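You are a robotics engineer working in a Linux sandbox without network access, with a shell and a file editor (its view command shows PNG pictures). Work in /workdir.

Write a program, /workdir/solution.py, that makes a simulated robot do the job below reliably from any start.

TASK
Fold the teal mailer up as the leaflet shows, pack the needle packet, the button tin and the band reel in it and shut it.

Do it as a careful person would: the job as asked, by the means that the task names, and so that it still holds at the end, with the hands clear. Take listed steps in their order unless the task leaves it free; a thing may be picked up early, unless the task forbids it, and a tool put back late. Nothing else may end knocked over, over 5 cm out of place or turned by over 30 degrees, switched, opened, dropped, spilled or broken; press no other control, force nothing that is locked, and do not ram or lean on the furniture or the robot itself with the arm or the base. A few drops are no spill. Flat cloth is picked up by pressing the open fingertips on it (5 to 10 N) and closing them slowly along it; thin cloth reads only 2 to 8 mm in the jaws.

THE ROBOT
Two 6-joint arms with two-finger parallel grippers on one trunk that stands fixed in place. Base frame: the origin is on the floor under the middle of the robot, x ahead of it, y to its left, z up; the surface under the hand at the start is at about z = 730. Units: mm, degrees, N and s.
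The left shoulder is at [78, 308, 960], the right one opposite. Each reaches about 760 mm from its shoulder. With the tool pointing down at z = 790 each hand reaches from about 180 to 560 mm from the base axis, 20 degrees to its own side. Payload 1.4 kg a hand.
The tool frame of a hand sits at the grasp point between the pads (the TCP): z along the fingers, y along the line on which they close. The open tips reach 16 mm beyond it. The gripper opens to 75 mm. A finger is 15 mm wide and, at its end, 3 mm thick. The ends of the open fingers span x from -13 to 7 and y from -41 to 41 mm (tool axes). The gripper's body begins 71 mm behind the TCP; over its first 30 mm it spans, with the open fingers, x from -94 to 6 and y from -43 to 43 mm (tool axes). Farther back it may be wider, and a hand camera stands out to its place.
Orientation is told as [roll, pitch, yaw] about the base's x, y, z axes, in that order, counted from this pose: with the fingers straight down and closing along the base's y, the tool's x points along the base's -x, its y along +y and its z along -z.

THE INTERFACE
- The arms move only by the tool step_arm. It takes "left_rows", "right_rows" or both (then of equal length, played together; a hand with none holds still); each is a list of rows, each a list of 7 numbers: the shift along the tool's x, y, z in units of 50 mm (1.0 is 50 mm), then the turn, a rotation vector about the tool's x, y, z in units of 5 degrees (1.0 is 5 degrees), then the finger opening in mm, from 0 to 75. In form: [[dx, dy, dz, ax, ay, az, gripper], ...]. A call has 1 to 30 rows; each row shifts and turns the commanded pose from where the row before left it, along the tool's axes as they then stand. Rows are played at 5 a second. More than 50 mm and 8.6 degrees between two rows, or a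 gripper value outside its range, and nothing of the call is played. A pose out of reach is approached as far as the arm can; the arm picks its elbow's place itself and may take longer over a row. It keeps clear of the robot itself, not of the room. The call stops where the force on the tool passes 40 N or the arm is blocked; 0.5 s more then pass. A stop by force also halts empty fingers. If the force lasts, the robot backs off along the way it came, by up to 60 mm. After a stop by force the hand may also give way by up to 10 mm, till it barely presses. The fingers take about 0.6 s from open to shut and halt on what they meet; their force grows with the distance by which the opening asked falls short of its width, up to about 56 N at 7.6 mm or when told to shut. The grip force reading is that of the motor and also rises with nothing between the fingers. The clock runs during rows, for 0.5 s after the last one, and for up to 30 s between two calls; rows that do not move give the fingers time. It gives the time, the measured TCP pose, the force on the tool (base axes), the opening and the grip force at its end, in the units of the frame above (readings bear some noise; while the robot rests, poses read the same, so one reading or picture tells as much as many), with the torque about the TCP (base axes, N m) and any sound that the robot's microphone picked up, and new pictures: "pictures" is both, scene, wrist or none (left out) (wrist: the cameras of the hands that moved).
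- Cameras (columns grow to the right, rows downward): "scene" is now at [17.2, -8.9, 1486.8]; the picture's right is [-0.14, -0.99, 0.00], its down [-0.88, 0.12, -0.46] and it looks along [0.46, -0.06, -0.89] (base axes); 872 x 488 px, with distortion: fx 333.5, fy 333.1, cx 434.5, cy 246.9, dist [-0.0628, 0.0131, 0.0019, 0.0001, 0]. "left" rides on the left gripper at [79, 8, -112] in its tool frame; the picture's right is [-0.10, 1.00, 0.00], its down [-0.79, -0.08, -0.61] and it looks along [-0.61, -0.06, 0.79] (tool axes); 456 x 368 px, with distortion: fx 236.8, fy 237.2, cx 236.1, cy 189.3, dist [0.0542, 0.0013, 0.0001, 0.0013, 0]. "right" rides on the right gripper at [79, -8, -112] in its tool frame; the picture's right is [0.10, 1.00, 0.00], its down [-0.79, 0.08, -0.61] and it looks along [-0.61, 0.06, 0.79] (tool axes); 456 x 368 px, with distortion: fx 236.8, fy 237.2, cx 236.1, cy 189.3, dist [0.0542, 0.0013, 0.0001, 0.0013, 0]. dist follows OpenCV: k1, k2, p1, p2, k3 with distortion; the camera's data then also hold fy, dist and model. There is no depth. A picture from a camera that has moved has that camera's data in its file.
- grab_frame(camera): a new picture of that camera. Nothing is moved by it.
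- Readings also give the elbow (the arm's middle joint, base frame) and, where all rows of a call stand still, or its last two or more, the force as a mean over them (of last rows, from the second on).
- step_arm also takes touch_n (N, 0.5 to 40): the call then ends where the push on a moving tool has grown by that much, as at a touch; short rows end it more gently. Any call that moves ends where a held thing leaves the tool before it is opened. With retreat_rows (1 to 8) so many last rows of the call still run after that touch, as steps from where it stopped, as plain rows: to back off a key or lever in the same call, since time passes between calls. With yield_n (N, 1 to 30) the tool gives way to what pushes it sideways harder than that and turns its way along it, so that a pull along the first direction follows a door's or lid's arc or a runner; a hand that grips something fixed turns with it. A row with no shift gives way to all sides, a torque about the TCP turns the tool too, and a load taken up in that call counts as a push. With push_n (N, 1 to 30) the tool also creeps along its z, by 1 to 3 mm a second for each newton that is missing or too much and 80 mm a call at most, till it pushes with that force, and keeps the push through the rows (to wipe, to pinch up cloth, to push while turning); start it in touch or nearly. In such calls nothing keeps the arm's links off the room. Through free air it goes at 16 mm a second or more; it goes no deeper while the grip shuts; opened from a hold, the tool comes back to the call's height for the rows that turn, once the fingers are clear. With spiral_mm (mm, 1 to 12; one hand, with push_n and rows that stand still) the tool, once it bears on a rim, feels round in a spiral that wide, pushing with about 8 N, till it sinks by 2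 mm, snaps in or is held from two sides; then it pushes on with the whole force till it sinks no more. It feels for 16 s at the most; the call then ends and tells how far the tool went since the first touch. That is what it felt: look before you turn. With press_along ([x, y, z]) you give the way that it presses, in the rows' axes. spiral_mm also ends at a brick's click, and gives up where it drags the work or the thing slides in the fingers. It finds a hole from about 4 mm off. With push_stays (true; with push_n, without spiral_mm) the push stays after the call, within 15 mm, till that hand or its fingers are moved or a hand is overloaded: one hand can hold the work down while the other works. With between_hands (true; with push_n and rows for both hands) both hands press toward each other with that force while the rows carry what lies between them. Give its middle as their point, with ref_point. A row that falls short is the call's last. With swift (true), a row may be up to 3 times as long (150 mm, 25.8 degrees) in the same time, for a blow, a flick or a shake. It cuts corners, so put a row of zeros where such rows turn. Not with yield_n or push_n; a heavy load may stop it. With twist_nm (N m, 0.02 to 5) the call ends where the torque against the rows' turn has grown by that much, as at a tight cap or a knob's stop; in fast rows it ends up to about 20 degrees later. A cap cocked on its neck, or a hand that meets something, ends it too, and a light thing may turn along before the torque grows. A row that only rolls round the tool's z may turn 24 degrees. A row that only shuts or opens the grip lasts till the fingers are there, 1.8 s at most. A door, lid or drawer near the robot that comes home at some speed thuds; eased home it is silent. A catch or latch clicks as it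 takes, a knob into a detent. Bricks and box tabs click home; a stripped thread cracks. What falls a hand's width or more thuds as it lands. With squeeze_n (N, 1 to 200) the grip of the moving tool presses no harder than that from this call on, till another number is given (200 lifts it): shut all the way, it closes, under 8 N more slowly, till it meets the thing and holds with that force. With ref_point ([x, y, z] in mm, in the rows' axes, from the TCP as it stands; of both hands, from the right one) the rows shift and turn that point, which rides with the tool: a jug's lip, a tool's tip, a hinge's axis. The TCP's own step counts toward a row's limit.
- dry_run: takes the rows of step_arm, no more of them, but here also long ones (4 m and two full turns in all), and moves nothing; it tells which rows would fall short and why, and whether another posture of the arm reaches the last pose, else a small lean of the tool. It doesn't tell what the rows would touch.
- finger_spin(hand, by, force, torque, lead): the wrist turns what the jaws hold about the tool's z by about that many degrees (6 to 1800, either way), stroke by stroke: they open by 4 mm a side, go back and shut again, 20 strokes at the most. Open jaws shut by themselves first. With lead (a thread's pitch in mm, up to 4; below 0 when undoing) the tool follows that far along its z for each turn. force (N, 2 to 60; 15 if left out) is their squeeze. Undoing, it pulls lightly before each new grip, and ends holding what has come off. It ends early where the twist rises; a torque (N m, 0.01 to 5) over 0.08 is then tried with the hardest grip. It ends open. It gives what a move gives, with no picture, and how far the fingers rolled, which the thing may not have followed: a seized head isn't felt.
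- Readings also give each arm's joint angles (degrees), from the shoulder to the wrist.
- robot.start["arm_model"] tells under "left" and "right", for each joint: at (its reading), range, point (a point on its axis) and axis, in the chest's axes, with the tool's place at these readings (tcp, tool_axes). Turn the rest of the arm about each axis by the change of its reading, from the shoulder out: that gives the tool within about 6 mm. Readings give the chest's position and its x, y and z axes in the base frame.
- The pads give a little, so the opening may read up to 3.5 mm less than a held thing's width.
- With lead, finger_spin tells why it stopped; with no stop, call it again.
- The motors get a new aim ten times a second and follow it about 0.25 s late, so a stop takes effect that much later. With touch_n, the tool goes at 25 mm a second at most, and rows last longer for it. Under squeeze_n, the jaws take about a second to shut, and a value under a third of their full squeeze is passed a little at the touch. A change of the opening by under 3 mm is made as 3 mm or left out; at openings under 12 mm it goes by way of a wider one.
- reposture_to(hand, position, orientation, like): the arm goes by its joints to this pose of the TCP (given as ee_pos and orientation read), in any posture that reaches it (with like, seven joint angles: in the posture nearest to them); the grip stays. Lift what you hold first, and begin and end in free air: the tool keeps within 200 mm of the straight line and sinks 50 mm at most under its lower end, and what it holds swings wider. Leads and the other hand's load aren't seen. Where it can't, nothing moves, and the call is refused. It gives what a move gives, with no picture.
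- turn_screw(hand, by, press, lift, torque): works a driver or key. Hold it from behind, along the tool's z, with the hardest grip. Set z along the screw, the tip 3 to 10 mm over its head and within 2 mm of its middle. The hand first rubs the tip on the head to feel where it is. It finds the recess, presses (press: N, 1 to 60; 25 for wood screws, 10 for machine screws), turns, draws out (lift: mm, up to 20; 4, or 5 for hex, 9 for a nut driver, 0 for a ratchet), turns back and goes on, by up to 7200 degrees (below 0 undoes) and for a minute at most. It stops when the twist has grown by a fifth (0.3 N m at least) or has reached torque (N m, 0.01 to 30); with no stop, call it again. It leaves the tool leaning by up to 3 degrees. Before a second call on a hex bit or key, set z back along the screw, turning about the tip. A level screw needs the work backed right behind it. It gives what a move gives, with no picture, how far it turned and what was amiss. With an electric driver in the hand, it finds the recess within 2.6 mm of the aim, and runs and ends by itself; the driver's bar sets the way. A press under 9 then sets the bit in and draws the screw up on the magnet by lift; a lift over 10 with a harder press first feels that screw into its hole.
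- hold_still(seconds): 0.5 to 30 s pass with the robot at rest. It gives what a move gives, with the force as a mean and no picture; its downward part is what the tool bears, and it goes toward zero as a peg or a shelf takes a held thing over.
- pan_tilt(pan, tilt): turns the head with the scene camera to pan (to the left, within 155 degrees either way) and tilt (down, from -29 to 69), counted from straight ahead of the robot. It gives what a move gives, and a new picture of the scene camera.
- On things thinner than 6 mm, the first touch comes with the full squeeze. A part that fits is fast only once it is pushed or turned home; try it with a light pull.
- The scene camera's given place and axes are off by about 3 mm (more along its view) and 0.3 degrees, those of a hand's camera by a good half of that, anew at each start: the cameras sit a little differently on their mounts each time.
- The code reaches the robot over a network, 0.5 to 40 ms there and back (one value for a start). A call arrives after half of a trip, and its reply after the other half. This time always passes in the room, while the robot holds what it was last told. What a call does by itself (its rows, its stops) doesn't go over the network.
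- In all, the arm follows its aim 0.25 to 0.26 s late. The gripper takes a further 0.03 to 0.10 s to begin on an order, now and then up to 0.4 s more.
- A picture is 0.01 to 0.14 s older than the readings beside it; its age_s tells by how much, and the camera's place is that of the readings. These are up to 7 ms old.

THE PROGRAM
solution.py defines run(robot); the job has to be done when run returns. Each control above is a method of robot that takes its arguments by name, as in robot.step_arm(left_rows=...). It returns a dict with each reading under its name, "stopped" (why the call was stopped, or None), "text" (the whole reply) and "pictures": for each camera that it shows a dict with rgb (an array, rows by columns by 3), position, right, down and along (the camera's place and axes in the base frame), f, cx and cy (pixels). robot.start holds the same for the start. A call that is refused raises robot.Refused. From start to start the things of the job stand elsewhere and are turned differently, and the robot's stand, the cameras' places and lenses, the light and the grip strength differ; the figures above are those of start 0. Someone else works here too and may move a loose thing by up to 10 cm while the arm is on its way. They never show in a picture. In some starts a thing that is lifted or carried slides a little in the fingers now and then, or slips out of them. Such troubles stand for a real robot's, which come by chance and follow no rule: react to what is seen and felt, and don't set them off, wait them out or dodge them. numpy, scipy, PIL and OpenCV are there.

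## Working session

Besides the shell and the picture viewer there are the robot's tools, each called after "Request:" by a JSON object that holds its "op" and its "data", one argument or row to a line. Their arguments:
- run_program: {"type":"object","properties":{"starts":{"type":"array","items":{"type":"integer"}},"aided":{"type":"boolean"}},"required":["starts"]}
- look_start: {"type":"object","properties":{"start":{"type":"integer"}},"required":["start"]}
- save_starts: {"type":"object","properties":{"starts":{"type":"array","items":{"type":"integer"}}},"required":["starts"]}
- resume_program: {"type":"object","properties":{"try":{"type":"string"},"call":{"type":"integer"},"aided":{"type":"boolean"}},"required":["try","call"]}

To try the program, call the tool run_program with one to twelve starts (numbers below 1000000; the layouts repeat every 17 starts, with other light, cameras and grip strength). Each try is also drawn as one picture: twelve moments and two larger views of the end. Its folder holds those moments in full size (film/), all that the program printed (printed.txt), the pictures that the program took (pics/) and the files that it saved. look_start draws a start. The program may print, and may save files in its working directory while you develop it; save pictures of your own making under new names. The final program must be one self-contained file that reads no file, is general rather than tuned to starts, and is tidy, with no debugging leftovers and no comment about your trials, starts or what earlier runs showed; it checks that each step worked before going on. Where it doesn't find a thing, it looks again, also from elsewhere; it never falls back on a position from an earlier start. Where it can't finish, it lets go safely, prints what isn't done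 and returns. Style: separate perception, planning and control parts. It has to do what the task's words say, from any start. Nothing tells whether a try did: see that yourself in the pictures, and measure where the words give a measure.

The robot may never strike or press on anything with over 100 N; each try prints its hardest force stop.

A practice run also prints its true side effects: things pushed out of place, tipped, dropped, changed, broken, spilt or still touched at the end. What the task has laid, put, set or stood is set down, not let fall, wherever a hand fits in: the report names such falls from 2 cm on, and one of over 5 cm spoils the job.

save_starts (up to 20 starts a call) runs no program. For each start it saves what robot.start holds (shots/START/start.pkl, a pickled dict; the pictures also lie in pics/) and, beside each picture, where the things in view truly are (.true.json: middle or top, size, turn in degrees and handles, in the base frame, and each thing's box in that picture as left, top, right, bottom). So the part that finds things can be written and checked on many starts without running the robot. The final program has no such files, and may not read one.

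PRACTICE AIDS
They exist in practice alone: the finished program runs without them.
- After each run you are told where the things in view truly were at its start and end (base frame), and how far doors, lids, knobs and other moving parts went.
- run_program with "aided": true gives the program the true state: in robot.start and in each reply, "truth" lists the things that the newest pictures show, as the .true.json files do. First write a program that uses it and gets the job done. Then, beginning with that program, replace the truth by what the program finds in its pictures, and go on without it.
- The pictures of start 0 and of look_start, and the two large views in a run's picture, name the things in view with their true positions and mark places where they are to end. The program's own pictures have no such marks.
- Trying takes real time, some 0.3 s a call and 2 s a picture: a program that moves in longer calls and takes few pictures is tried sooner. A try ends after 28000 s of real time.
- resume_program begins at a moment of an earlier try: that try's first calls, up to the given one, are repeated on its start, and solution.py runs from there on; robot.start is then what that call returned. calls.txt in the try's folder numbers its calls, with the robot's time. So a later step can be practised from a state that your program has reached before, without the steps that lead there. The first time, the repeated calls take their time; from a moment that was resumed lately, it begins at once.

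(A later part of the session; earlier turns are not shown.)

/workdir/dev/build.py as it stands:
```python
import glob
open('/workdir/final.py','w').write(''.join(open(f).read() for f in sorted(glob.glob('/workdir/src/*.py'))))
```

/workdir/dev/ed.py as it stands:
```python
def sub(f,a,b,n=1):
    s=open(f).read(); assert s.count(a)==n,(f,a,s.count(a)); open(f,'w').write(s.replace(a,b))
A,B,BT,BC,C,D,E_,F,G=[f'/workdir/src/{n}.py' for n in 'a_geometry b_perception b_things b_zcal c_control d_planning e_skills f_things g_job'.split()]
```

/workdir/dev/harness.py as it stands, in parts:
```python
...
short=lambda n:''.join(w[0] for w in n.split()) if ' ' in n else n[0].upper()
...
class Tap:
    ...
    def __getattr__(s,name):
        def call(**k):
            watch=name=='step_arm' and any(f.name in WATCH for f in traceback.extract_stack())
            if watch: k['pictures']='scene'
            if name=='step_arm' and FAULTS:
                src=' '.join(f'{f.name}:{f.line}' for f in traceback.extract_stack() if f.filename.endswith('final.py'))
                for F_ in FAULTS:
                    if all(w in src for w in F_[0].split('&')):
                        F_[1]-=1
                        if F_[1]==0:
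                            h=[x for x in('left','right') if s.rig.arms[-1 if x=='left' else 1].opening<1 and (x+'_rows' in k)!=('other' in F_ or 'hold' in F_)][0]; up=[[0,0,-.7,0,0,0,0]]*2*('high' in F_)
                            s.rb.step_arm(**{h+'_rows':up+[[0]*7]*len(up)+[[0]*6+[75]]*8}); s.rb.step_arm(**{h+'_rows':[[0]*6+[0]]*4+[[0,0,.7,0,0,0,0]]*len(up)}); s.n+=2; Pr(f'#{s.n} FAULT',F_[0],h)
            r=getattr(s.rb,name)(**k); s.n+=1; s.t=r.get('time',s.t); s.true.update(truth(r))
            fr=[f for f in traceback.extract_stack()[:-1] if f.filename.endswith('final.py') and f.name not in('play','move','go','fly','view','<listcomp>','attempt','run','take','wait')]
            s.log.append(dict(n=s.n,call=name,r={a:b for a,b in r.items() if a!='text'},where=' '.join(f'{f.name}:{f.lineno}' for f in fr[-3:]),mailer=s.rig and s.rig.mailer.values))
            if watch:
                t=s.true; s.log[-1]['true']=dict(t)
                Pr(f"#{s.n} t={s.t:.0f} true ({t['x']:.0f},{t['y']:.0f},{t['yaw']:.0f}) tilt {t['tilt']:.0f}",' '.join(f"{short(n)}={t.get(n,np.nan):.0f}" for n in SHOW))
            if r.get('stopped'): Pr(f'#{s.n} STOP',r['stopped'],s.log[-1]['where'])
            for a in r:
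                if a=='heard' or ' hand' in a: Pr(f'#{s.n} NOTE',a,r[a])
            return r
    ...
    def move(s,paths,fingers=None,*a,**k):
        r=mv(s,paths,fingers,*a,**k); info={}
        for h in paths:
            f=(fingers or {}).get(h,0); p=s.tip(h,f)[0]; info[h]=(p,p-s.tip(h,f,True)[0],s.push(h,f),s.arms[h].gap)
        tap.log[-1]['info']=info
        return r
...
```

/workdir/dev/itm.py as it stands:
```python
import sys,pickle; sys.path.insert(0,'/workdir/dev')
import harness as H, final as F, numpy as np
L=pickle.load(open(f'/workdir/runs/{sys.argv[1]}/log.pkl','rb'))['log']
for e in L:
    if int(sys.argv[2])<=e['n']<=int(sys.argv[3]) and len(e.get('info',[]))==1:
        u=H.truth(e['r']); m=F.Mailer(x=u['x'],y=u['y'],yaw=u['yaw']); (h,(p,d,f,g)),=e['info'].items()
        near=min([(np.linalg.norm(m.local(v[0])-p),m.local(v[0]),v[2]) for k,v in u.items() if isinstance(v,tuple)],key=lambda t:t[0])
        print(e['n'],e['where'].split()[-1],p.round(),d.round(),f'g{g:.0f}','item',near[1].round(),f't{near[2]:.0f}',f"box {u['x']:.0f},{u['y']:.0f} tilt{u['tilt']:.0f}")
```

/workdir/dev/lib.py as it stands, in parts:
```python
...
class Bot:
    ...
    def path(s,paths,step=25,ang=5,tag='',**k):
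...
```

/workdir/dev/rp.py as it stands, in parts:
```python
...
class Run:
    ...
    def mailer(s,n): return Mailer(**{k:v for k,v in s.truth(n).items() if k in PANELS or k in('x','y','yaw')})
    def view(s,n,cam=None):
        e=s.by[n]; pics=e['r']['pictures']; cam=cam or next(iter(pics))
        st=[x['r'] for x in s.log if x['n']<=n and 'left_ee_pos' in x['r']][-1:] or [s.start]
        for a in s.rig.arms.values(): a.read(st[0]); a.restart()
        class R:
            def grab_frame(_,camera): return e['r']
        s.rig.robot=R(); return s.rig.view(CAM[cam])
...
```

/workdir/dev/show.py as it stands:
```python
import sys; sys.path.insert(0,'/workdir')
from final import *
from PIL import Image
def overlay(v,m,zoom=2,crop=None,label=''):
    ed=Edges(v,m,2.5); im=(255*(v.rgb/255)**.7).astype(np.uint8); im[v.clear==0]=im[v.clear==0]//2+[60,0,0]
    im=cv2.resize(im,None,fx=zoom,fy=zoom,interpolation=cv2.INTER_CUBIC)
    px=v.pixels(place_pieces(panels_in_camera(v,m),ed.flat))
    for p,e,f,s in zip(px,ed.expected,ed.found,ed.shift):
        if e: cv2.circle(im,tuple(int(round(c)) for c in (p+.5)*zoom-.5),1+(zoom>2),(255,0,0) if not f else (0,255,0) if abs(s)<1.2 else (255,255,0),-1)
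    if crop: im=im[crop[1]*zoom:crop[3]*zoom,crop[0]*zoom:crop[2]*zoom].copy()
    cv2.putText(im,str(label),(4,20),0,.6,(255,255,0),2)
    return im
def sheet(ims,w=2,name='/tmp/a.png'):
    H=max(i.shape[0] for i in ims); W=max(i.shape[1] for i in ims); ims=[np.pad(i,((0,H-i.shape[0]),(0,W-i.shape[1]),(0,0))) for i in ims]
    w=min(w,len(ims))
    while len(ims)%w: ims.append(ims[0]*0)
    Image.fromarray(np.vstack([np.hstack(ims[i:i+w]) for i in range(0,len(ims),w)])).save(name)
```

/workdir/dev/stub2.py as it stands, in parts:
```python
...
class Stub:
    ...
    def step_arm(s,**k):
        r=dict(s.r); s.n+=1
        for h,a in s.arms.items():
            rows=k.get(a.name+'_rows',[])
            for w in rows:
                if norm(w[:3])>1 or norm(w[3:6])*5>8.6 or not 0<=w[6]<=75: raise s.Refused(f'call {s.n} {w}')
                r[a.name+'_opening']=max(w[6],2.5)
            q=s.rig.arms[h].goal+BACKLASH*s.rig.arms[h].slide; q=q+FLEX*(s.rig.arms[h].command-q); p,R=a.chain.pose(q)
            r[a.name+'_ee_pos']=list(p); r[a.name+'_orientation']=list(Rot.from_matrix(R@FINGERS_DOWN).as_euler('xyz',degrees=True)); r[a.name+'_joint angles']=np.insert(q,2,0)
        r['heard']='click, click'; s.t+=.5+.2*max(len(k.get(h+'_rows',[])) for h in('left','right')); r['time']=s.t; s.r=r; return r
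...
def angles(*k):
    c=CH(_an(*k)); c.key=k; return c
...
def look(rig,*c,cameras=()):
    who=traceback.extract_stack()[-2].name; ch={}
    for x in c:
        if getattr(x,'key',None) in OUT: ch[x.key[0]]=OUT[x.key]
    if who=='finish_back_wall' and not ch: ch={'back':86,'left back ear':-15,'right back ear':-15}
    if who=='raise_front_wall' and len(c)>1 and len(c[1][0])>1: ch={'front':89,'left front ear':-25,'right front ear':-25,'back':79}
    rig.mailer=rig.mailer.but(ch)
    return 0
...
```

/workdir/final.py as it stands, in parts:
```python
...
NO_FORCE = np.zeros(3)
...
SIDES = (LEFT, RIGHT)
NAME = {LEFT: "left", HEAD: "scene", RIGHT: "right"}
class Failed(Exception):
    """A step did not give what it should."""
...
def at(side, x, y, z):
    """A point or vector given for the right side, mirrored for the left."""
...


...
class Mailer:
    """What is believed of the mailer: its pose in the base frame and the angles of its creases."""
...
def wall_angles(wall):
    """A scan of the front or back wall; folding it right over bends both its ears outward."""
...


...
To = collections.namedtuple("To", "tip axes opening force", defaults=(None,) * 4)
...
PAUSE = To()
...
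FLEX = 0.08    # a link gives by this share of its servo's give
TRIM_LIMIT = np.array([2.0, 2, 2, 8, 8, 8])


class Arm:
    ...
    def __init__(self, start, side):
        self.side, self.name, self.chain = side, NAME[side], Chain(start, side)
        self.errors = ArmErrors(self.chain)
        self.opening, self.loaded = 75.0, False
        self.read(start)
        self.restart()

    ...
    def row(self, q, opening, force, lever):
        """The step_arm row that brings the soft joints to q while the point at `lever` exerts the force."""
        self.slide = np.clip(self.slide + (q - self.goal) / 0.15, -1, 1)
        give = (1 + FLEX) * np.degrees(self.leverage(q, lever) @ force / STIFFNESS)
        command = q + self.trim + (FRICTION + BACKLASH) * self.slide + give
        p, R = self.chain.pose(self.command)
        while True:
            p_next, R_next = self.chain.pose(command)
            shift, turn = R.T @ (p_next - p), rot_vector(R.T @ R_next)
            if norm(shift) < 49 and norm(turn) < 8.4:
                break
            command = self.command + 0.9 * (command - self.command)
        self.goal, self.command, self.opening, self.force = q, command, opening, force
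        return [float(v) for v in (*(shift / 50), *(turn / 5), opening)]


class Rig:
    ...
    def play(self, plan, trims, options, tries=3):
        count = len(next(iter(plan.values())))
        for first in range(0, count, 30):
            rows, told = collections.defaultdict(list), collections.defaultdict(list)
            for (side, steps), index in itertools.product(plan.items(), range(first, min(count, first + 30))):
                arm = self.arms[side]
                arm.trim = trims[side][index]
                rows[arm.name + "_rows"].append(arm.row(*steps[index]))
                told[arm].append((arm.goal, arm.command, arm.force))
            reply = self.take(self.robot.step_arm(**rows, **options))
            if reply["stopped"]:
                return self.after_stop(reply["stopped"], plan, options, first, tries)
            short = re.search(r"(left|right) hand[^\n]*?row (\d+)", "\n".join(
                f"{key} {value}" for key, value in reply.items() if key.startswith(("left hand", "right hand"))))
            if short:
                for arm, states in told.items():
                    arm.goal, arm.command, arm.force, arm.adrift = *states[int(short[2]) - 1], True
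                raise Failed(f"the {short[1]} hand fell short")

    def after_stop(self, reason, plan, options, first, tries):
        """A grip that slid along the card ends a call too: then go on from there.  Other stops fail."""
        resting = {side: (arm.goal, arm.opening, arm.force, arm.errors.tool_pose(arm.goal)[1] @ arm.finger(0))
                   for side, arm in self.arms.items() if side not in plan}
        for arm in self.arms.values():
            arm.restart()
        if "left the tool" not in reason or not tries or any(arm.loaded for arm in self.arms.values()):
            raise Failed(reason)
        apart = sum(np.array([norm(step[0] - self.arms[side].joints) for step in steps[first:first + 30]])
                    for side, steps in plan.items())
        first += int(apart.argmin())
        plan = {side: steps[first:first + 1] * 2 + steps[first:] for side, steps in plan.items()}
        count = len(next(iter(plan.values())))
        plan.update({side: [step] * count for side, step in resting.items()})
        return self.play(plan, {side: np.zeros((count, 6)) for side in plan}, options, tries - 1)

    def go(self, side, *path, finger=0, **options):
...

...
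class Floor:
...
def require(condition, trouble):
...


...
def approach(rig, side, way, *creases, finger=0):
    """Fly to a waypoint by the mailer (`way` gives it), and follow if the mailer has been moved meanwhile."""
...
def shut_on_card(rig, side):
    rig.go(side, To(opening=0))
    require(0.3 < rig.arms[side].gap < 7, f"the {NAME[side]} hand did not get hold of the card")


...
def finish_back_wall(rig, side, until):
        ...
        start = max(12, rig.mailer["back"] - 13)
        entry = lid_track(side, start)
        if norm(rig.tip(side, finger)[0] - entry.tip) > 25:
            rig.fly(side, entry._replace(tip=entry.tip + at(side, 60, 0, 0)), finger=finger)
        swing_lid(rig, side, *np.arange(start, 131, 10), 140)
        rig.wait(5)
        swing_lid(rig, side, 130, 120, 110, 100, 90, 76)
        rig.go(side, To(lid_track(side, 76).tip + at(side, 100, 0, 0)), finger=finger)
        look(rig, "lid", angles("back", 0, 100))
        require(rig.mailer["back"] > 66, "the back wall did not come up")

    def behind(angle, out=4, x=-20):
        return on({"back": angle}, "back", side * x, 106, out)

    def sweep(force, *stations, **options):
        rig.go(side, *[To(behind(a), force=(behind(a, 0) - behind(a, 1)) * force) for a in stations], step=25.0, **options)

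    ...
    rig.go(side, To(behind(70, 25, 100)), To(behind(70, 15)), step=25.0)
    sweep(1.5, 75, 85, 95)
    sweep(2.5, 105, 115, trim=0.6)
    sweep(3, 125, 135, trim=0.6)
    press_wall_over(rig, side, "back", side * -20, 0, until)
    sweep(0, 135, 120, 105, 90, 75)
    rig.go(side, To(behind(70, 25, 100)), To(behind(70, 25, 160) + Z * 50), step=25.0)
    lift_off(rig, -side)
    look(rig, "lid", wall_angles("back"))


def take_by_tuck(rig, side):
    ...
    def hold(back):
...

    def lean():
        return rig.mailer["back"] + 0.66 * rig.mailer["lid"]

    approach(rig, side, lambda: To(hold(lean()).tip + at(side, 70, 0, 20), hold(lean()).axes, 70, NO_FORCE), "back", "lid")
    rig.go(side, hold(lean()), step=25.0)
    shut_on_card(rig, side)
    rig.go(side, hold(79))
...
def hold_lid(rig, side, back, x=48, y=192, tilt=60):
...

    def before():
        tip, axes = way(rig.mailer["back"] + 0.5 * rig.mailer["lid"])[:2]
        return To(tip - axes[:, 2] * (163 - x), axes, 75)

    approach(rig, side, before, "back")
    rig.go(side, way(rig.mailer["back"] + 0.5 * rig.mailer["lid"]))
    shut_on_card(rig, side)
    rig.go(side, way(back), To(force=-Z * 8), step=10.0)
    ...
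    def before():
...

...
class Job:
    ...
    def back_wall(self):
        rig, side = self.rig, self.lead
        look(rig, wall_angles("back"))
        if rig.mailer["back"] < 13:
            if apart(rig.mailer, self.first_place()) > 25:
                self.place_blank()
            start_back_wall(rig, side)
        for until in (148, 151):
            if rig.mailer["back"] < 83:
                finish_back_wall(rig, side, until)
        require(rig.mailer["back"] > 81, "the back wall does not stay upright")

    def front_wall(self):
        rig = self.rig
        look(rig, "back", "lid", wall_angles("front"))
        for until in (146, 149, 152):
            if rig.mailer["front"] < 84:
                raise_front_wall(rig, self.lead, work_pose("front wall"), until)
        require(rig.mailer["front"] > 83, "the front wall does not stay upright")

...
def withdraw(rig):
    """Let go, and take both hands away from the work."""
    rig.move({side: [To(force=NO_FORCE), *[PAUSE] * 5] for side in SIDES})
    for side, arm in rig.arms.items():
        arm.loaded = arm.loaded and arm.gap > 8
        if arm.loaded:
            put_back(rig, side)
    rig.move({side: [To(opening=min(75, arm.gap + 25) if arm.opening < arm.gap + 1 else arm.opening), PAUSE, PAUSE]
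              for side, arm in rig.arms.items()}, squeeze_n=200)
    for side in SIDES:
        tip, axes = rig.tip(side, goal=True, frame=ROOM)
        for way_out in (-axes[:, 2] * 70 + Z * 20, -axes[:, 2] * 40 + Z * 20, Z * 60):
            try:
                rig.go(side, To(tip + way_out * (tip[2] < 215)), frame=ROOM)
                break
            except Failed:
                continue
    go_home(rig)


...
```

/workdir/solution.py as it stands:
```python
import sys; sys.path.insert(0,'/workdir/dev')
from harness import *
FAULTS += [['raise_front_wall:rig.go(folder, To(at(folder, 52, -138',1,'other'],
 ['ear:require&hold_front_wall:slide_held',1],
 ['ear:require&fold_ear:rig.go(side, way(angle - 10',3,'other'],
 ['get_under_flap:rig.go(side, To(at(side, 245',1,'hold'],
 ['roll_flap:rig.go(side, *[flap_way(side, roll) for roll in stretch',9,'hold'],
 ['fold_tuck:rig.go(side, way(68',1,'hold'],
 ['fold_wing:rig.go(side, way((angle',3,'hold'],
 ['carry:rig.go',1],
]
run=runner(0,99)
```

Request:
{"op": "run_program", "data": {
  "starts": [226,227,231],
  "aided": true
}}

```text
start 226: the program ran to its end; ended at 563 s after 281 calls; force stops 0; side effects: none; picture: runs/084_start226/film.png
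truly, at the start (base frame, mm): teal mailer middle [407.0, 6.0, 731.0], turned -65.0 degrees; needle packet middle [602.0, -167.0, 738.0], turned 145.0 degrees; teal mailer inside top [410.0, 8.0, 733.0], turned -65.0 degrees; button tin middle [417.0, 273.0, 738.0], turned 78.0 degrees; band reel middle [289.0, -284.0, 738.0], turned -112.0 degrees; teal mailer right front ear middle [378.0, -132.0, 731.0], turned to -0.0 degrees (shut 90.0, open 0.0); teal mailer right wall top middle [473.0, -139.0, 731.0], turned to 0.0 degrees (shut 90.0, open 0.0); teal mailer right inner wall middle [488.0, -170.0, 731.0], turned to 0.0 degrees (shut 90.0, open 0.0); teal mailer right outer wall middle [459.0, -107.0, 731.0], turned to -0.0 degrees (shut 90.0, open 0.0); teal mailer left front ear middle [283.0, 75.0, 731.0], turned to -0.0 degrees (shut 90.0, open 0.0); teal mailer front wall middle [329.0, -29.0, 731.0], turned to 0.0 degrees (shut 90.0, open 0.0); teal mailer left outer wall middle [354.0, 120.0, 731.0], turned to -0.0 degrees (shut 90.0, open 0.0); teal mailer left wall top middle [340.0, 152.0, 731.0], turned to 0.0 degrees (shut 90.0, open 0.0); teal mailer left inner wall middle [325.0, 183.0, 731.0], turned to 0.0 degrees (shut 90.0, open 0.0); teal mailer right back ear middle [530.0, -62.0, 731.0], turned to 0.0 degrees (shut 90.0, open 0.0); teal mailer left back ear middle [435.0, 145.0, 731.0], turned to 0.0 degrees (shut 90.0, open 0.0)
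truly, at the end (base frame, mm): teal mailer middle [432.0, 1.0, 731.0], turned -92.0 degrees; needle packet middle [554.0, -316.0, 738.0], turned 178.0 degrees; teal mailer inside top [436.0, 1.0, 733.0], turned -92.0 degrees; button tin middle [543.0, 360.0, 738.0], turned 87.0 degrees; band reel middle [289.0, -284.0, 738.0], turned -112.0 degrees; frame riser middle [315.0, 516.0, 737.0], turned 90.0 degrees; wing nut middle [385.0, 516.0, 739.0], turned 16.0 degrees; frame riser middle [315.0, 574.0, 737.0], turned 90.0 degrees; wing nut middle [385.0, 574.0, 739.0], turned 4.0 degrees; teal mailer right inner wall middle [426.0, -193.0, 733.0], turned to 0.7 degrees (shut 90.0, open 0.0); frame riser middle [315.0, 632.0, 737.0], turned 90.0 degrees; teal mailer left inner wall middle [437.0, 195.0, 732.0], turned to 0.1 degrees (shut 90.0, open 0.0); wing nut middle [385.0, 632.0, 739.0], turned -8.0 degrees; heddle block middle [475.0, 615.0, 751.0], turned -84.0 degrees; teal mailer right wall top middle [427.0, -158.0, 732.0], turned to 0.0 degrees (shut 90.0, open 0.0); teal mailer left wall top middle [436.0, 161.0, 732.0], turned to 0.0 degrees (shut 90.0, open 0.0)
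truly, parts that move: teal mailer right front ear turns from 90 (shut) to 0 (open) degrees: -0 at the start, -0 to 1.3 on the way, 0.9 at the end; teal mailer right wall top turns from 90 (shut) to 0 (open) degrees: 0 at the start, -0.7 to 0 on the way, 0 at the end; teal mailer right inner wall turns from 90 (shut) to 0 (open) degrees: 0 at the start, 0 to 0.8 on the way, 0.7 at the end; teal mailer right outer wall turns from 90 (shut) to 0 (open) degrees: -0 at the start, -0 to 0.6 on the way, 0.3 at the end; teal mailer left front ear turns from 90 (shut) to 0 (open) degrees: -0 at the start, -0 to 0.2 on the way, 0.1 at the end; teal mailer front wall turns from 90 (shut) to 0 (open) degrees: 0 at the start, 0 to 1.1 on the way, 0.3 at the end; teal mailer left outer wall turns from 90 (shut) to 0 (open) degrees: -0 at the start, -0 to 0.3 on the way, 0.1 at the end; teal mailer left wall top turns from 90 (shut) to 0 (open) degrees: 0 at the start, 0 to 0 on the way, 0 at the end
the disc is not in the hand; trying again
the disc is not in the hand; trying again
the finger did not get under the front wall; trying again
the left hand did not get hold of the card; trying again
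the left hand did not get hold of the card; trying again
the left hand did not get hold of the card; trying again
the left hand did not get hold of the card; trying again
the left hand did not get hold of the card; giving up

start 227: the program ran to its end; ended at 507 s after 244 calls; force stops 0; side effects: none; picture: runs/084_start227/film.png
truly, at the start (base frame, mm): teal mailer middle [444.0, -151.0, 731.0], turned -117.0 degrees; needle packet middle [560.0, -476.0, 738.0], turned -171.0 degrees; teal mailer inside top [447.0, -152.0, 733.0], turned -117.0 degrees; button tin middle [403.0, 163.0, 738.0], turned 164.0 degrees; band reel middle [397.0, -454.0, 738.0], turned -138.0 degrees; teal mailer left front ear middle [420.0, -11.0, 731.0], turned to -0.0 degrees (shut 90.0, open 0.0); teal mailer front wall middle [368.0, -112.0, 731.0], turned to 0.0 degrees (shut 90.0, open 0.0); teal mailer right inner wall middle [356.0, -324.0, 731.0], turned to 0.0 degrees (shut 90.0, open 0.0); teal mailer right front ear middle [317.0, -214.0, 731.0], turned to -0.0 degrees (shut 90.0, open 0.0); teal mailer left outer wall middle [500.0, -39.0, 731.0], turned to -0.0 degrees (shut 90.0, open 0.0); teal mailer right wall top middle [371.0, -293.0, 731.0], turned to 0.0 degrees (shut 90.0, open 0.0); teal mailer left wall top middle [516.0, -8.0, 731.0], turned to 0.0 degrees (shut 90.0, open 0.0); teal mailer right outer wall middle [387.0, -262.0, 731.0], turned to -0.0 degrees (shut 90.0, open 0.0); teal mailer left inner wall middle [532.0, 22.0, 731.0], turned to 0.0 degrees (shut 90.0, open 0.0); teal mailer right back ear middle [467.0, -290.0, 731.0], turned to 0.0 degrees (shut 90.0, open 0.0); teal mailer left back ear middle [570.0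, -87.0, 731.0], turned to 0.0 degrees (shut 90.0, open 0.0)
truly, at the end (base frame, mm): teal mailer middle [425.0, 1.0, 731.0], turned -89.0 degrees; needle packet middle [560.0, -476.0, 738.0], turned -171.0 degrees; teal mailer inside top [429.0, 1.0, 733.0], turned -89.0 degrees; button tin middle [310.0, 314.0, 738.0], turned -169.0 degrees; band reel middle [397.0, -454.0, 738.0], turned -138.0 degrees; frame riser middle [365.0, 416.0, 737.0], turned 90.0 degrees; frame riser middle [365.0, 474.0, 737.0], turned 90.0 degrees; wing nut middle [435.0, 416.0, 739.0], turned 16.0 degrees; wing nut middle [435.0, 474.0, 739.0], turned 4.0 degrees; frame riser middle [365.0, 532.0, 737.0], turned 90.0 degrees; wing nut middle [435.0, 532.0, 739.0], turned -8.0 degrees; heddle block middle [525.0, 515.0, 751.0], turned -84.0 degrees; teal mailer left inner wall middle [421.0, 195.0, 732.0], turned to 0.6 degrees (shut 90.0, open 0.0); teal mailer right inner wall middle [429.0, -193.0, 732.0], turned to -0.2 degrees (shut 90.0, open 0.0); heddle block middle [525.0, 580.0, 751.0], turned -96.0 degrees; teal mailer left wall top middle [422.0, 161.0, 732.0], turned to -0.3 degrees (shut 90.0, open 0.0)
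truly, parts that move: teal mailer left front ear turns from 90 (shut) to 0 (open) degrees: -0 at the start, -0 to 1.4 on the way, 0.9 at the end; teal mailer front wall turns from 90 (shut) to 0 (open) degrees: 0 at the start, -0.2 to 0.6 on the way, 0.6 at the end; teal mailer right inner wall turns from 90 (shut) to 0 (open) degrees: 0 at the start, -0.2 to 0 on the way, -0.2 at the end; teal mailer right front ear turns from 90 (shut) to 0 (open) degrees: -0 at the start, -0 to 0.2 on the way, 0.2 at the end; teal mailer left outer wall turns from 90 (shut) to 0 (open) degrees: -0 at the start, -0.6 to 0.2 on the way, 0 at the end; teal mailer right wall top turns from 90 (shut) to 0 (open) degrees: 0 at the start, -0.2 to 0 on the way, -0.2 at the end; teal mailer left wall top turns from 90 (shut) to 0 (open) degrees: 0 at the start, -0.8 to 0 on the way, -0.3 at the end; teal mailer right outer wall turns from 90 (shut) to 0 (open) degrees: -0 at the start, -0 to 0.3 on the way, 0.2 at the end
the disc is not in the hand; trying again
the mailer is not seen well enough; trying again
the right hand did not get hold of the card; trying again
the right hand cannot reach [561. -70. 902.]; trying again
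the right hand cannot reach [ 563. -139.  922.]; trying again
the right hand cannot reach [ 563. -140.  922.]; trying again
the right hand cannot reach [ 563. -139.  922.]; giving up

start 231: the program ran to its end; ended at 764 s after 375 calls; force stops 0; side effects: none; picture: runs/084_start231/film.png
truly, at the start (base frame, mm): teal mailer middle [476.0, 118.0, 731.0], turned 164.0 degrees; needle packet middle [458.0, -315.0, 738.0], turned 7.0 degrees; teal mailer inside top [474.0, 114.0, 733.0], turned 164.0 degrees; button tin middle [353.0, 334.0, 738.0], turned -50.0 degrees; band reel middle [359.0, -248.0, 738.0], turned 102.0 degrees; teal mailer tuck flap middle [408.0, -123.0, 731.0], turned to -0.0 degrees (shut 90.0, open 0.0); teal mailer lid middle [430.0, -45.0, 731.0], turned to -0.0 degrees (shut 90.0, open 0.0); teal mailer right lid wing middle [328.0, -17.0, 731.0], turned to 0.0 degrees (shut 90.0, open 0.0); teal mailer left lid wing middle [531.0, -74.0, 731.0], turned to 0.0 degrees (shut 90.0, open 0.0); teal mailer right inner wall middle [289.0, 170.0, 731.0], turned to -0.0 degrees (shut 90.0, open 0.0); teal mailer right wall top middle [322.0, 161.0, 731.0], turned to -0.0 degrees (shut 90.0, open 0.0); teal mailer right outer wall middle [355.0, 152.0, 731.0], turned to -0.0 degrees (shut 90.0, open 0.0); teal mailer back wall middle [452.0, 35.0, 731.0], turned to -0.0 degrees (shut 90.0, open 0.0); teal mailer right back ear middle [343.0, 68.0, 731.0], turned to 0.0 degrees (shut 90.0, open 0.0); teal mailer right front ear middle [389.0, 229.0, 731.0], turned to -0.0 degrees (shut 90.0, open 0.0); teal mailer left back ear middle [562.0, 6.0, 731.0], turned to 0.0 degrees (shut 90.0, open 0.0)
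truly, at the end (base frame, mm): teal mailer middle [433.0, -17.0, 731.0], turned -87.0 degrees; needle packet middle [553.0, -317.0, 738.0], turned -1.0 degrees; teal mailer inside top [437.0, -17.0, 733.0], turned -87.0 degrees; button tin middle [353.0, 334.0, 738.0], turned -50.0 degrees; band reel middle [313.0, -319.0, 738.0], turned 89.0 degrees; frame riser middle [365.0, 566.0, 737.0], turned 90.0 degrees; wing nut middle [435.0, 566.0, 739.0], turned 16.0 degrees; teal mailer right inner wall middle [442.0, -211.0, 732.0], turned to -0.3 degrees (shut 90.0, open 0.0); frame riser middle [365.0, 624.0, 737.0], turned 90.0 degrees; teal mailer left inner wall middle [425.0, 177.0, 733.0], turned to 1.2 degrees (shut 90.0, open 0.0); wing nut middle [435.0, 624.0, 739.0], turned 4.0 degrees; teal mailer right wall top middle [440.0, -177.0, 732.0], turned to -0.2 degrees (shut 90.0, open 0.0); teal mailer right front ear middle [354.0, -134.0, 732.0], turned to 0.2 degrees (shut 90.0, open 0.0); teal mailer left wall top middle [426.0, 143.0, 732.0], turned to 0.7 degrees (shut 90.0, open 0.0); teal mailer right outer wall middle [439.0, -142.0, 732.0], turned to 0.3 degrees (shut 90.0, open 0.0); frame riser middle [365.0, 682.0, 737.0], turned 90.0 degrees
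truly, parts that move: teal mailer tuck flap turns from 90 (shut) to 0 (open) degrees: -0 at the start, -2.9 to 0.1 on the way, -0.9 at the end; teal mailer lid turns from 90 (shut) to 0 (open) degrees: -0 at the start, -1.9 to 8.4 on the way, -1.2 at the end; teal mailer right lid wing turns from 90 (shut) to 0 (open) degrees: 0 at the start, 0 to 0.2 on the way, 0.1 at the end; teal mailer left lid wing turns from 90 (shut) to 0 (open) degrees: 0 at the start, 0 to 0.3 on the way, 0.2 at the end; teal mailer right inner wall turns from 90 (shut) to 0 (open) degrees: -0 at the start, -0.3 to -0 on the way, -0.3 at the end; teal mailer right wall top turns from 90 (shut) to 0 (open) degrees: -0 at the start, -0.2 to -0 on the way, -0.2 at the end; teal mailer right outer wall turns from 90 (shut) to 0 (open) degrees: -0 at the start, -0 to 0.5 on the way, 0.3 at the end; teal mailer back wall turns from 90 (shut) to 0 (open) degrees: -0 at the start, -0.1 to 149.9 on the way, 66.3 at the end
the disc is not in the hand; trying again
the back wall does not stay upright; trying again
the finger did not get under the front wall; trying again
the right hand did not get hold of the card; trying again
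the right hand did not get hold of the card; trying again
the right hand did not get hold of the card; trying again
the right hand did not get hold of the card; trying again
the right hand did not get hold of the card; giving up
```

```bash
cd /workdir; for s in 226 227 231; do echo "--$s"; sed -n '/== 3/,/Traceback/p' runs/084_start$s/out.txt | cut -c1-150 | head -16; done; echo; grep -E "FAULT|>>>" runs/084_start226/out.txt | head -4; sed -n '/== 2/,/== 3/p' runs/084_start231/out.txt | cut -c1-150
```

```text
--226
== 3 fold the front wall up from #191 t=400
#192 front_wall (339,8,-62) d(1,1,0) F=2/0 B=88/88 L=1/0 lfe=-4/0 rfe=-0/1
#195 approach (339,7,-62) d(1,0,0) B=88/88 L=1/0
#200 raise_front_wall (440,2,-90) d(1,1,-0) B=79/79
#204 FAULT raise_front_wall:rig.go(folder, To(at(folder, 52, -138 left
#211 raise_front_wall (433,2,-91) d(2,0,1) F=1/0 B=85/68
#221 raise_front_wall (433,2,-92) d(1,1,0) F=1/0 B=85/68
#221 >>> the finger did not get under the front wall; trying again
#227 front_wall (433,2,-91) d(1,1,1) F=2/0 B=84/68 L=2/-1 lfe=-1/0 rfe=-3/1
#230 approach (433,2,-91) d(1,1,1) B=83/68 L=3/-1
#232 >>> the left hand did not get hold of the card; trying again
#238 front_wall (433,2,-91) d(1,1,1) F=2/0 B=81/68 L=7/-1 lfe=-2/0 rfe=-3/1
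#241 approach (433,2,-91) d(1,1,1) B=69/68 L=21/-1
#243 >>> the left hand did not get hold of the card; trying again
#249 front_wall (433,2,-91) d(1,1,1) F=2/0 B=66/68 L=24/-1 lfe=-1/0 rfe=-3/1
#252 approach (433,2,-91) d(1,1,1) B=66/68 L=25/-1
--227
== 3 fold the front wall up from #178 t=381
#179 front_wall (333,-6,-120) d(2,-2,0) F=5/0 B=85/85 L=0/0 lfe=0/1 rfe=-1/0
#182 approach (333,-5,-120) d(2,-1,0) B=85/85 L=1/0
#187 raise_front_wall (433,1,-90) d(2,-2,-0) B=78/78
#191 FAULT raise_front_wall:rig.go(folder, To(at(folder, 52, -138 right
#198 raise_front_wall (433,1,-90) d(8,0,-1) F=5/1 B=85/65
#198 >>> the mailer is not seen well enough; trying again
#204 front_wall (427,-0,-89) d(2,-1,-0) F=0/1 B=83/65 L=2/-1 lfe=-2/1 rfe=-1/0
#207 approach (427,-1,-89) d(2,-2,-0) B=80/65 L=4/-1
#209 >>> the right hand did not get hold of the card; trying again
#215 front_wall (427,-0,-89) d(2,-1,-0) F=1/1 B=64/65 L=17/-1 lfe=-2/1 rfe=-1/0
#218 approach (426,-0,-89) d(1,-1,-0) B=64/65 L=1/-1
#218 >>> the right hand cannot reach [561. -70. 902.]; trying again
#224 front_wall (427,-0,-89) d(2,-1,-0) F=0/1 B=65/65 L=-0/-1 lfe=-2/1 rfe=-1/0
#225 >>> the right hand cannot reach [ 563. -139.  922.]; trying again
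#231 front_wall (427,-0,-89) d(2,-1,-0) F=0/1 B=65/65 L=-1/-1 lfe=-2/1 rfe=-1/0
--231
== 3 fold the front wall up from #285 t=587
#286 front_wall (309,22,228) d(-0,0,0) F=7/0 B=87/89 L=3/0 lfe=-1/1 rfe=0/0 rbe=-23/-16
#289 approach (309,23,228) d(0,1,0) B=84/89 L=7/0 rbe=-23/-16
#294 raise_front_wall (438,-0,270) d(0,-0,-0) B=74/78 L=7/0 rbe=-23/-16
#298 FAULT raise_front_wall:rig.go(folder, To(at(folder, 52, -138 right
#305 raise_front_wall (433,-17,272) d(0,0,0) F=3/0 B=92/66 L=7/-1 lbe=-20/-13 rbe=-23/-12
#315 raise_front_wall (434,-16,272) d(1,1,-1) F=2/0 B=95/66 L=7/-1 lbe=-20/-13 rbe=-23/-12
#315 >>> the finger did not get under the front wall; trying again
#321 front_wall (434,-17,273) d(1,0,-0) F=1/0 B=95/66 L=10/-1 lfe=-2/1 lbe=-20/-13 rfe=-1/0 rbe=-23/-12
#324 approach (434,-17,273) d(1,0,-0) B=93/66 L=12/-1 lbe=-20/-13 rbe=-23/-12
#326 >>> the right hand did not get hold of the card; trying again
#332 front_wall (434,-16,273) d(1,1,-0) F=2/0 B=93/66 L=13/-1 lfe=-2/1 lbe=-20/-13 rfe=-1/0 rbe=-23/-12
#335 approach (434,-17,272) d(1,0,-1) B=94/66 L=14/-1 lbe=-20/-13 rbe=-23/-12
#337 >>> the right hand did not get hold of the card; trying again
#343 front_wall (434,-17,273) d(1,0,-0) F=1/0 B=92/66 L=14/-1 lfe=-2/1 lbe=-20/-13 rfe=-2/0 rbe=-23/-12
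#346 approach (434,-17,273) d(1,-0,-0) B=93/66 L=16/-1 lbe=-20/-13 rbe=-23/-12

#55 >>> the disc is not in the hand; trying again
#72 FAULT carry:rig.go left
#74 >>> the disc is not in the hand; trying again
#204 FAULT raise_front_wall:rig.go(folder, To(at(folder, 52, -138 left
== 2 fold the back wall up from #168 t=344
#169 back_wall (341,2,238) d(1,1,0) B=0/-0 lbe=-0/0 rbe=1/0
#172 approach (341,2,238) d(1,1,0) B=-0/-0
#176 work_under_edge (341,2,238) d(1,1,0) 
#183 start_back_wall (341,2,238) d(1,1,0) B=14/10
#188 approach (341,1,238) d(1,0,0) B=16/16
#194 finish_back_wall (341,2,238) d(1,1,0) B=73/75 L=5/1
#213 finish_back_wall (337,4,237) d(1,1,0) B=80/85 L=7/0 lbe=4/-8 rbe=-0/-8
#215 approach (337,4,237) d(1,1,0) B=80/85 lbe=4/-8 rbe=-0/-8
#235 finish_back_wall (326,9,234) d(0,1,0) B=80/85 L=7/-0 lbe=-8/-8 rbe=-1/-8
#235 >>> the back wall does not stay upright; trying again
#241 back_wall (326,9,234) d(0,1,0) B=80/85 L=7/-0 lbe=-0/-8 rbe=-0/-8
#243 approach (326,9,234) d(0,1,0) B=80/85 L=7/-0 lbe=-0/-8 rbe=-0/-8
#263 finish_back_wall (315,17,231) d(1,1,-0) B=80/85 L=7/-0 lbe=3/-7 rbe=-0/-7
#265 approach (315,17,231) d(1,1,-0) B=80/85 lbe=3/-7
#285 finish_back_wall (310,23,228) d(1,1,0) B=85/89 L=6/0 lbe=-20/-16 rbe=-23/-16
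== 3 fold the front wall up from #285 t=587
```

```bash
cd /workdir; python3 dev/itm.py 084_start226 49 62; python3 - <<'E'
import glob,re,numpy as np
v=[]
for f in glob.glob('/workdir/runs/07[679]*/out.txt')+glob.glob('/workdir/runs/084*/out.txt'):
    for l in open(f):
        m=re.search(r'(finish_back_wall|front_wall) \(.*B=(-?\d+)/(-?\d+) L=(-?\d+)/(-?\d+)',l)
        if m and 'hold' not in l: v.append([int(x) for x in m.groups()[1:]])
v=np.array(v); print(len(v),'true L',np.unique(v[:,3],return_counts=True),'Berr',np.unique(v[:,0]-v[:,1],return_counts=True))
E
python3 - <<'E'
import sys; sys.path.insert(0,'/workdir/dev')
from rp import *
r=Run('084_start231'); v=r.view(213)
sheet([overlay(v,r.mailer(213),3,(300,110,560,350),'true'),overlay(v,Mailer(**r.by[214]['mailer']),3,(300,110,560,350),'est')],2)
E
```

```text
50 pick_up:1886 [-237.  119.   98.] [ 0. -0. -2.] g75 item [-238.  122.    8.] t0 box 407,6 tilt0
51 pick_up:1887 [-236.  118.   53.] [ 0. -1. -2.] g75 item [-238.  122.    8.] t0 box 407,6 tilt0
53 pick_up:1895 [-236.  116.    3.] [-1. -1. -1.] g75 item [-296.  187.    8.] t0 box 407,6 tilt0
54 pick_up:1897 [-238.  114.   -0.] [-2. -3. -4.] g0 item [-296.  187.    8.] t0 box 407,6 tilt0
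55 pick_up:1898 [-237.  116.   20.] [-1. -1. -2.] g0 item [-296.  187.    8.] t0 box 407,6 tilt0
58 withdraw:2259 [-243.  106.  110.] [-1.  0. -1.] g25 item [-296.  187.    8.] t0 box 407,6 tilt0
59 withdraw:2259 [ 341. -235.  229.] [-0. -2. -1.] g75 item [ 213. -230.    8.] t0 box 407,6 tilt0
91 true L (array([-1,  0,  1]), array([17, 51, 23])) Berr (array([-5, -4, -2, -1,  0,  1, 13, 16, 18, 26, 27, 28, 29]), array([ 3,  2,  5, 23, 38, 10,  1,  1,  1,  2,  1,  1,  3]))
```

View /tmp/a.png

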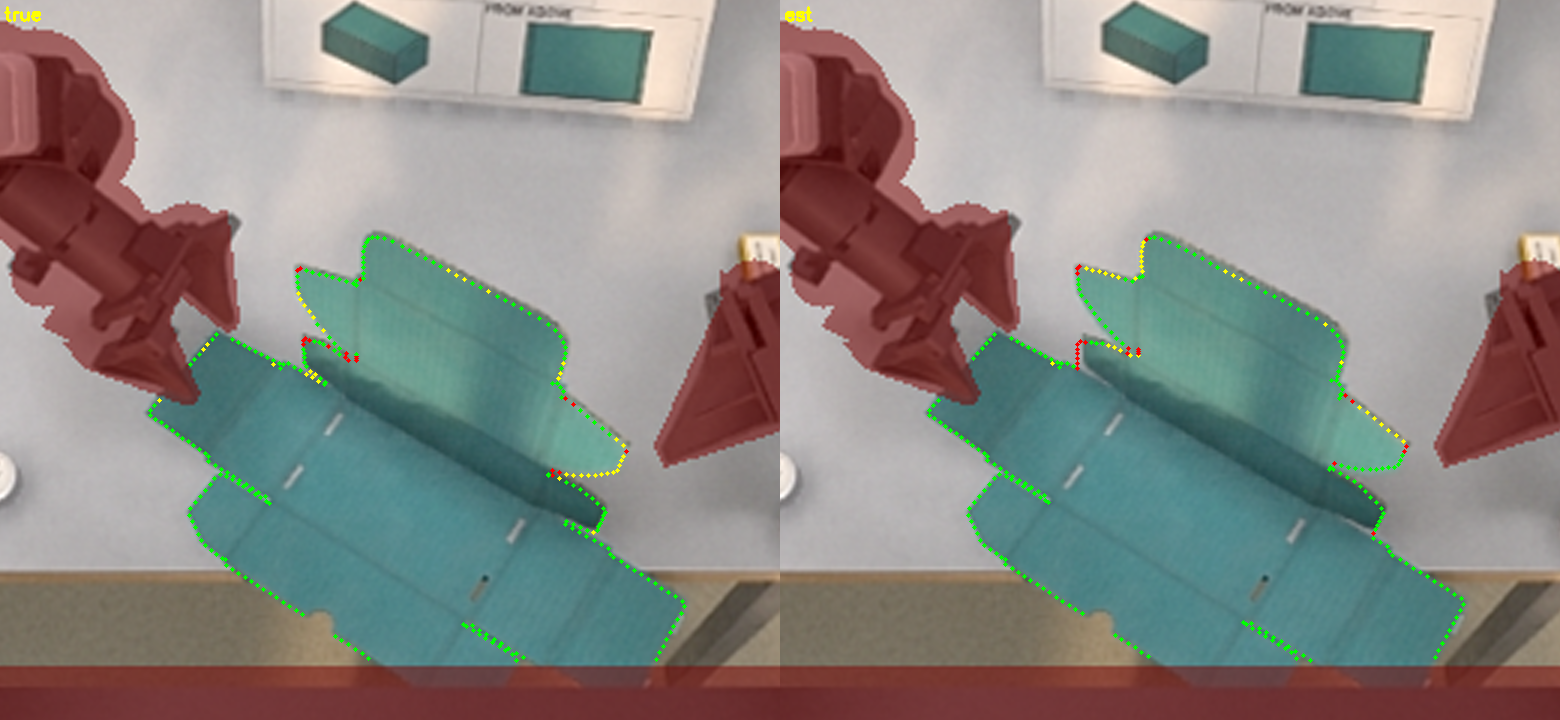

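```bash
cd /workdir; python3 - <<'E'
import glob,pickle,numpy as np,collections
pin=[];emp=[]
for f in glob.glob('/workdir/runs/079*/log.pkl'):
    L=pickle.load(open(f,'rb'))['log']; on={}
    for e in L:
        r=e['r']
        if 'left_opening' not in r: continue
        if 'shut_on_card' in e['where']: on[list(e['info'])[0]]=1
        for h,n in((-1,'left'),(1,'right')):
            g=r[n+'_opening']
            if g>12: on.pop(h,None)
            if h in on: pin.append((g,e['where'].split()[-1]))
            elif g<1.5: emp.append(g)
pin.sort(); print(len(pin),pin[:6],pin[len(pin)//2],pin[-1]); print(np.percentile(emp,[0,50,99,100]))
E
```

```text
1391 [(2.0, 'after_stop:1023'), (2.0, 'after_stop:1023'), (2.0, 'after_stop:1023'), (2.0, 'after_stop:1023'), (2.0, 'after_stop:1023'), (2.0, 'after_stop:1023')] (2.1, 'fold_tuck:1717') (2.4, 'shut_on_card:1314')
[0. 0. 0. 0.]
```

```bash
cd /workdir/dev; cat > /tmp/e.py <<'E'
from ed import *
sub(C,'self.opening, self.loaded = 75.0, False','self.opening, self.loaded, self.pinching = 75.0, False, False')
sub(C,'''        self.goal, self.command, self.opening, self.force = q, command, opening, force
''','''        self.goal, self.command, self.opening, self.force = q, command, opening, force
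        self.pinching = self.pinching and opening == 0
''')
sub(C,'''                raise Failed(f"the {short[1]} hand fell short")
''','''                raise Failed(f"the {short[1]} hand fell short")
            self.check_pinches()

    def check_pinches(self):
        lost = [arm for arm in self.arms.values() if arm.pinching and arm.gap < EMPTY_GAP]
        for arm in lost:
            arm.pinching = False
        if lost:
            raise Failed(f"the card slipped out of the {lost[0].name} hand")
''')
sub(C,'''            raise Failed(reason)
''','''            raise Failed(reason)
        self.check_pinches()
''')
sub(C,'TRIM_LIMIT = np.array([2.0, 2, 2, 8, 8, 8])\n','TRIM_LIMIT = np.array([2.0, 2, 2, 8, 8, 8])\nEMPTY_GAP = 0.5    # shut fingers that read less hold nothing\n')
sub(E_,'''    require(0.3 < rig.arms[side].gap < 7, f"the {NAME[side]} hand did not get hold of the card")
''','''    require(EMPTY_GAP < rig.arms[side].gap < 7, f"the {NAME[side]} hand did not get hold of the card")
    rig.arms[side].pinching = True
''')
sub(E_,'look(rig, "lid", angles("back", 0, 100))','look(rig, angles("back", 0, 100))')
sub(E_,'look(rig, "lid", wall_angles("back"))','look(rig, wall_angles("back"))')
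sub(E_,'''    def lean():
        return rig.mailer["back"] + 0.66 * rig.mailer["lid"]

    approach(rig, side, lambda: To(hold(lean()).tip + at(side, 70, 0, 20), hold(lean()).axes, 70, NO_FORCE), "back", "lid")
    rig.go(side, hold(lean()), step=25.0)
''','''    def before():
        tip, axes = hold(rig.mailer["back"])[:2]
        return To(tip + at(side, 70, 0, 20), axes, 70, NO_FORCE)

    approach(rig, side, before, "back")
    rig.go(side, hold(rig.mailer["back"]), step=25.0)
''')
sub(G,'look(rig, "back", "lid", wall_angles("front"))','look(rig, angles("back", 55, 100), wall_angles("front"))')
sub(G,'''    rig.move({side: [To(force=NO_FORCE), *[PAUSE] * 5] for side in SIDES})
''','''    for arm in rig.arms.values():
        arm.pinching = False
    rig.move({side: [To(force=NO_FORCE), *[PAUSE] * 5] for side in SIDES})
''')
sub(C,'''        lost = [arm for arm in self.arms.values() if arm.pinching and arm.gap < EMPTY_GAP]
        for arm in lost:
            arm.pinching = False
        if lost:
            raise Failed(f"the card slipped out of the {lost[0].name} hand")
''','''        for arm in self.arms.values():
            if arm.pinching and arm.gap < EMPTY_GAP:
                raise Failed(f"the card slipped out of the {arm.name} hand")
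''')
sub('/workdir/dev/harness.py',"""s.rb.step_arm(**{h+'_rows':up+[[0]*7]*len(up)+[[0]*6+[75]]*8}); s.rb.step_arm(**{h+'_rows':[[0]*6+[0]]*4+[[0,0,.7,0,0,0,0]]*len(up)})""",
"""out=[[0,0,-.6,0,0,0,30]]*2*s.rig.arms[-1 if h=='left' else 1].pinching; s.rb.step_arm(**{h+'_rows':up+[[0]*7]*len(up)+[[0]*6+[30 if out else 75]]*8+out}); s.rb.step_arm(**{h+'_rows':[[0]*6+[0]]*4+[[0,0,.7,0,0,0,0]]*len(up)})""")
E
python3 - < /tmp/e.py; cd ..; python3 dev/build.py; sed -i "s/r\[a.name+'_opening'\]=max(w\[6\],2.5)/r[a.name+'_opening']=max(w[6],2.1)/" dev/stub2.py; python3 dev/stub2.py 0 14 3 2>&1 | tail; sed -i "s/ \['carry:rig.go',1\],//" solution.py; python3 -c "import solution"
```

```text
3 418 858; 
take_by_tuck:1494 approach:1337 l:left wing=4@10/22s3
fold_till:2172 fold_tuck:1764 r:joint=3@0/2s3
fold_till:2172 fold_tuck:1767 r:joint=4@0/9s3
```

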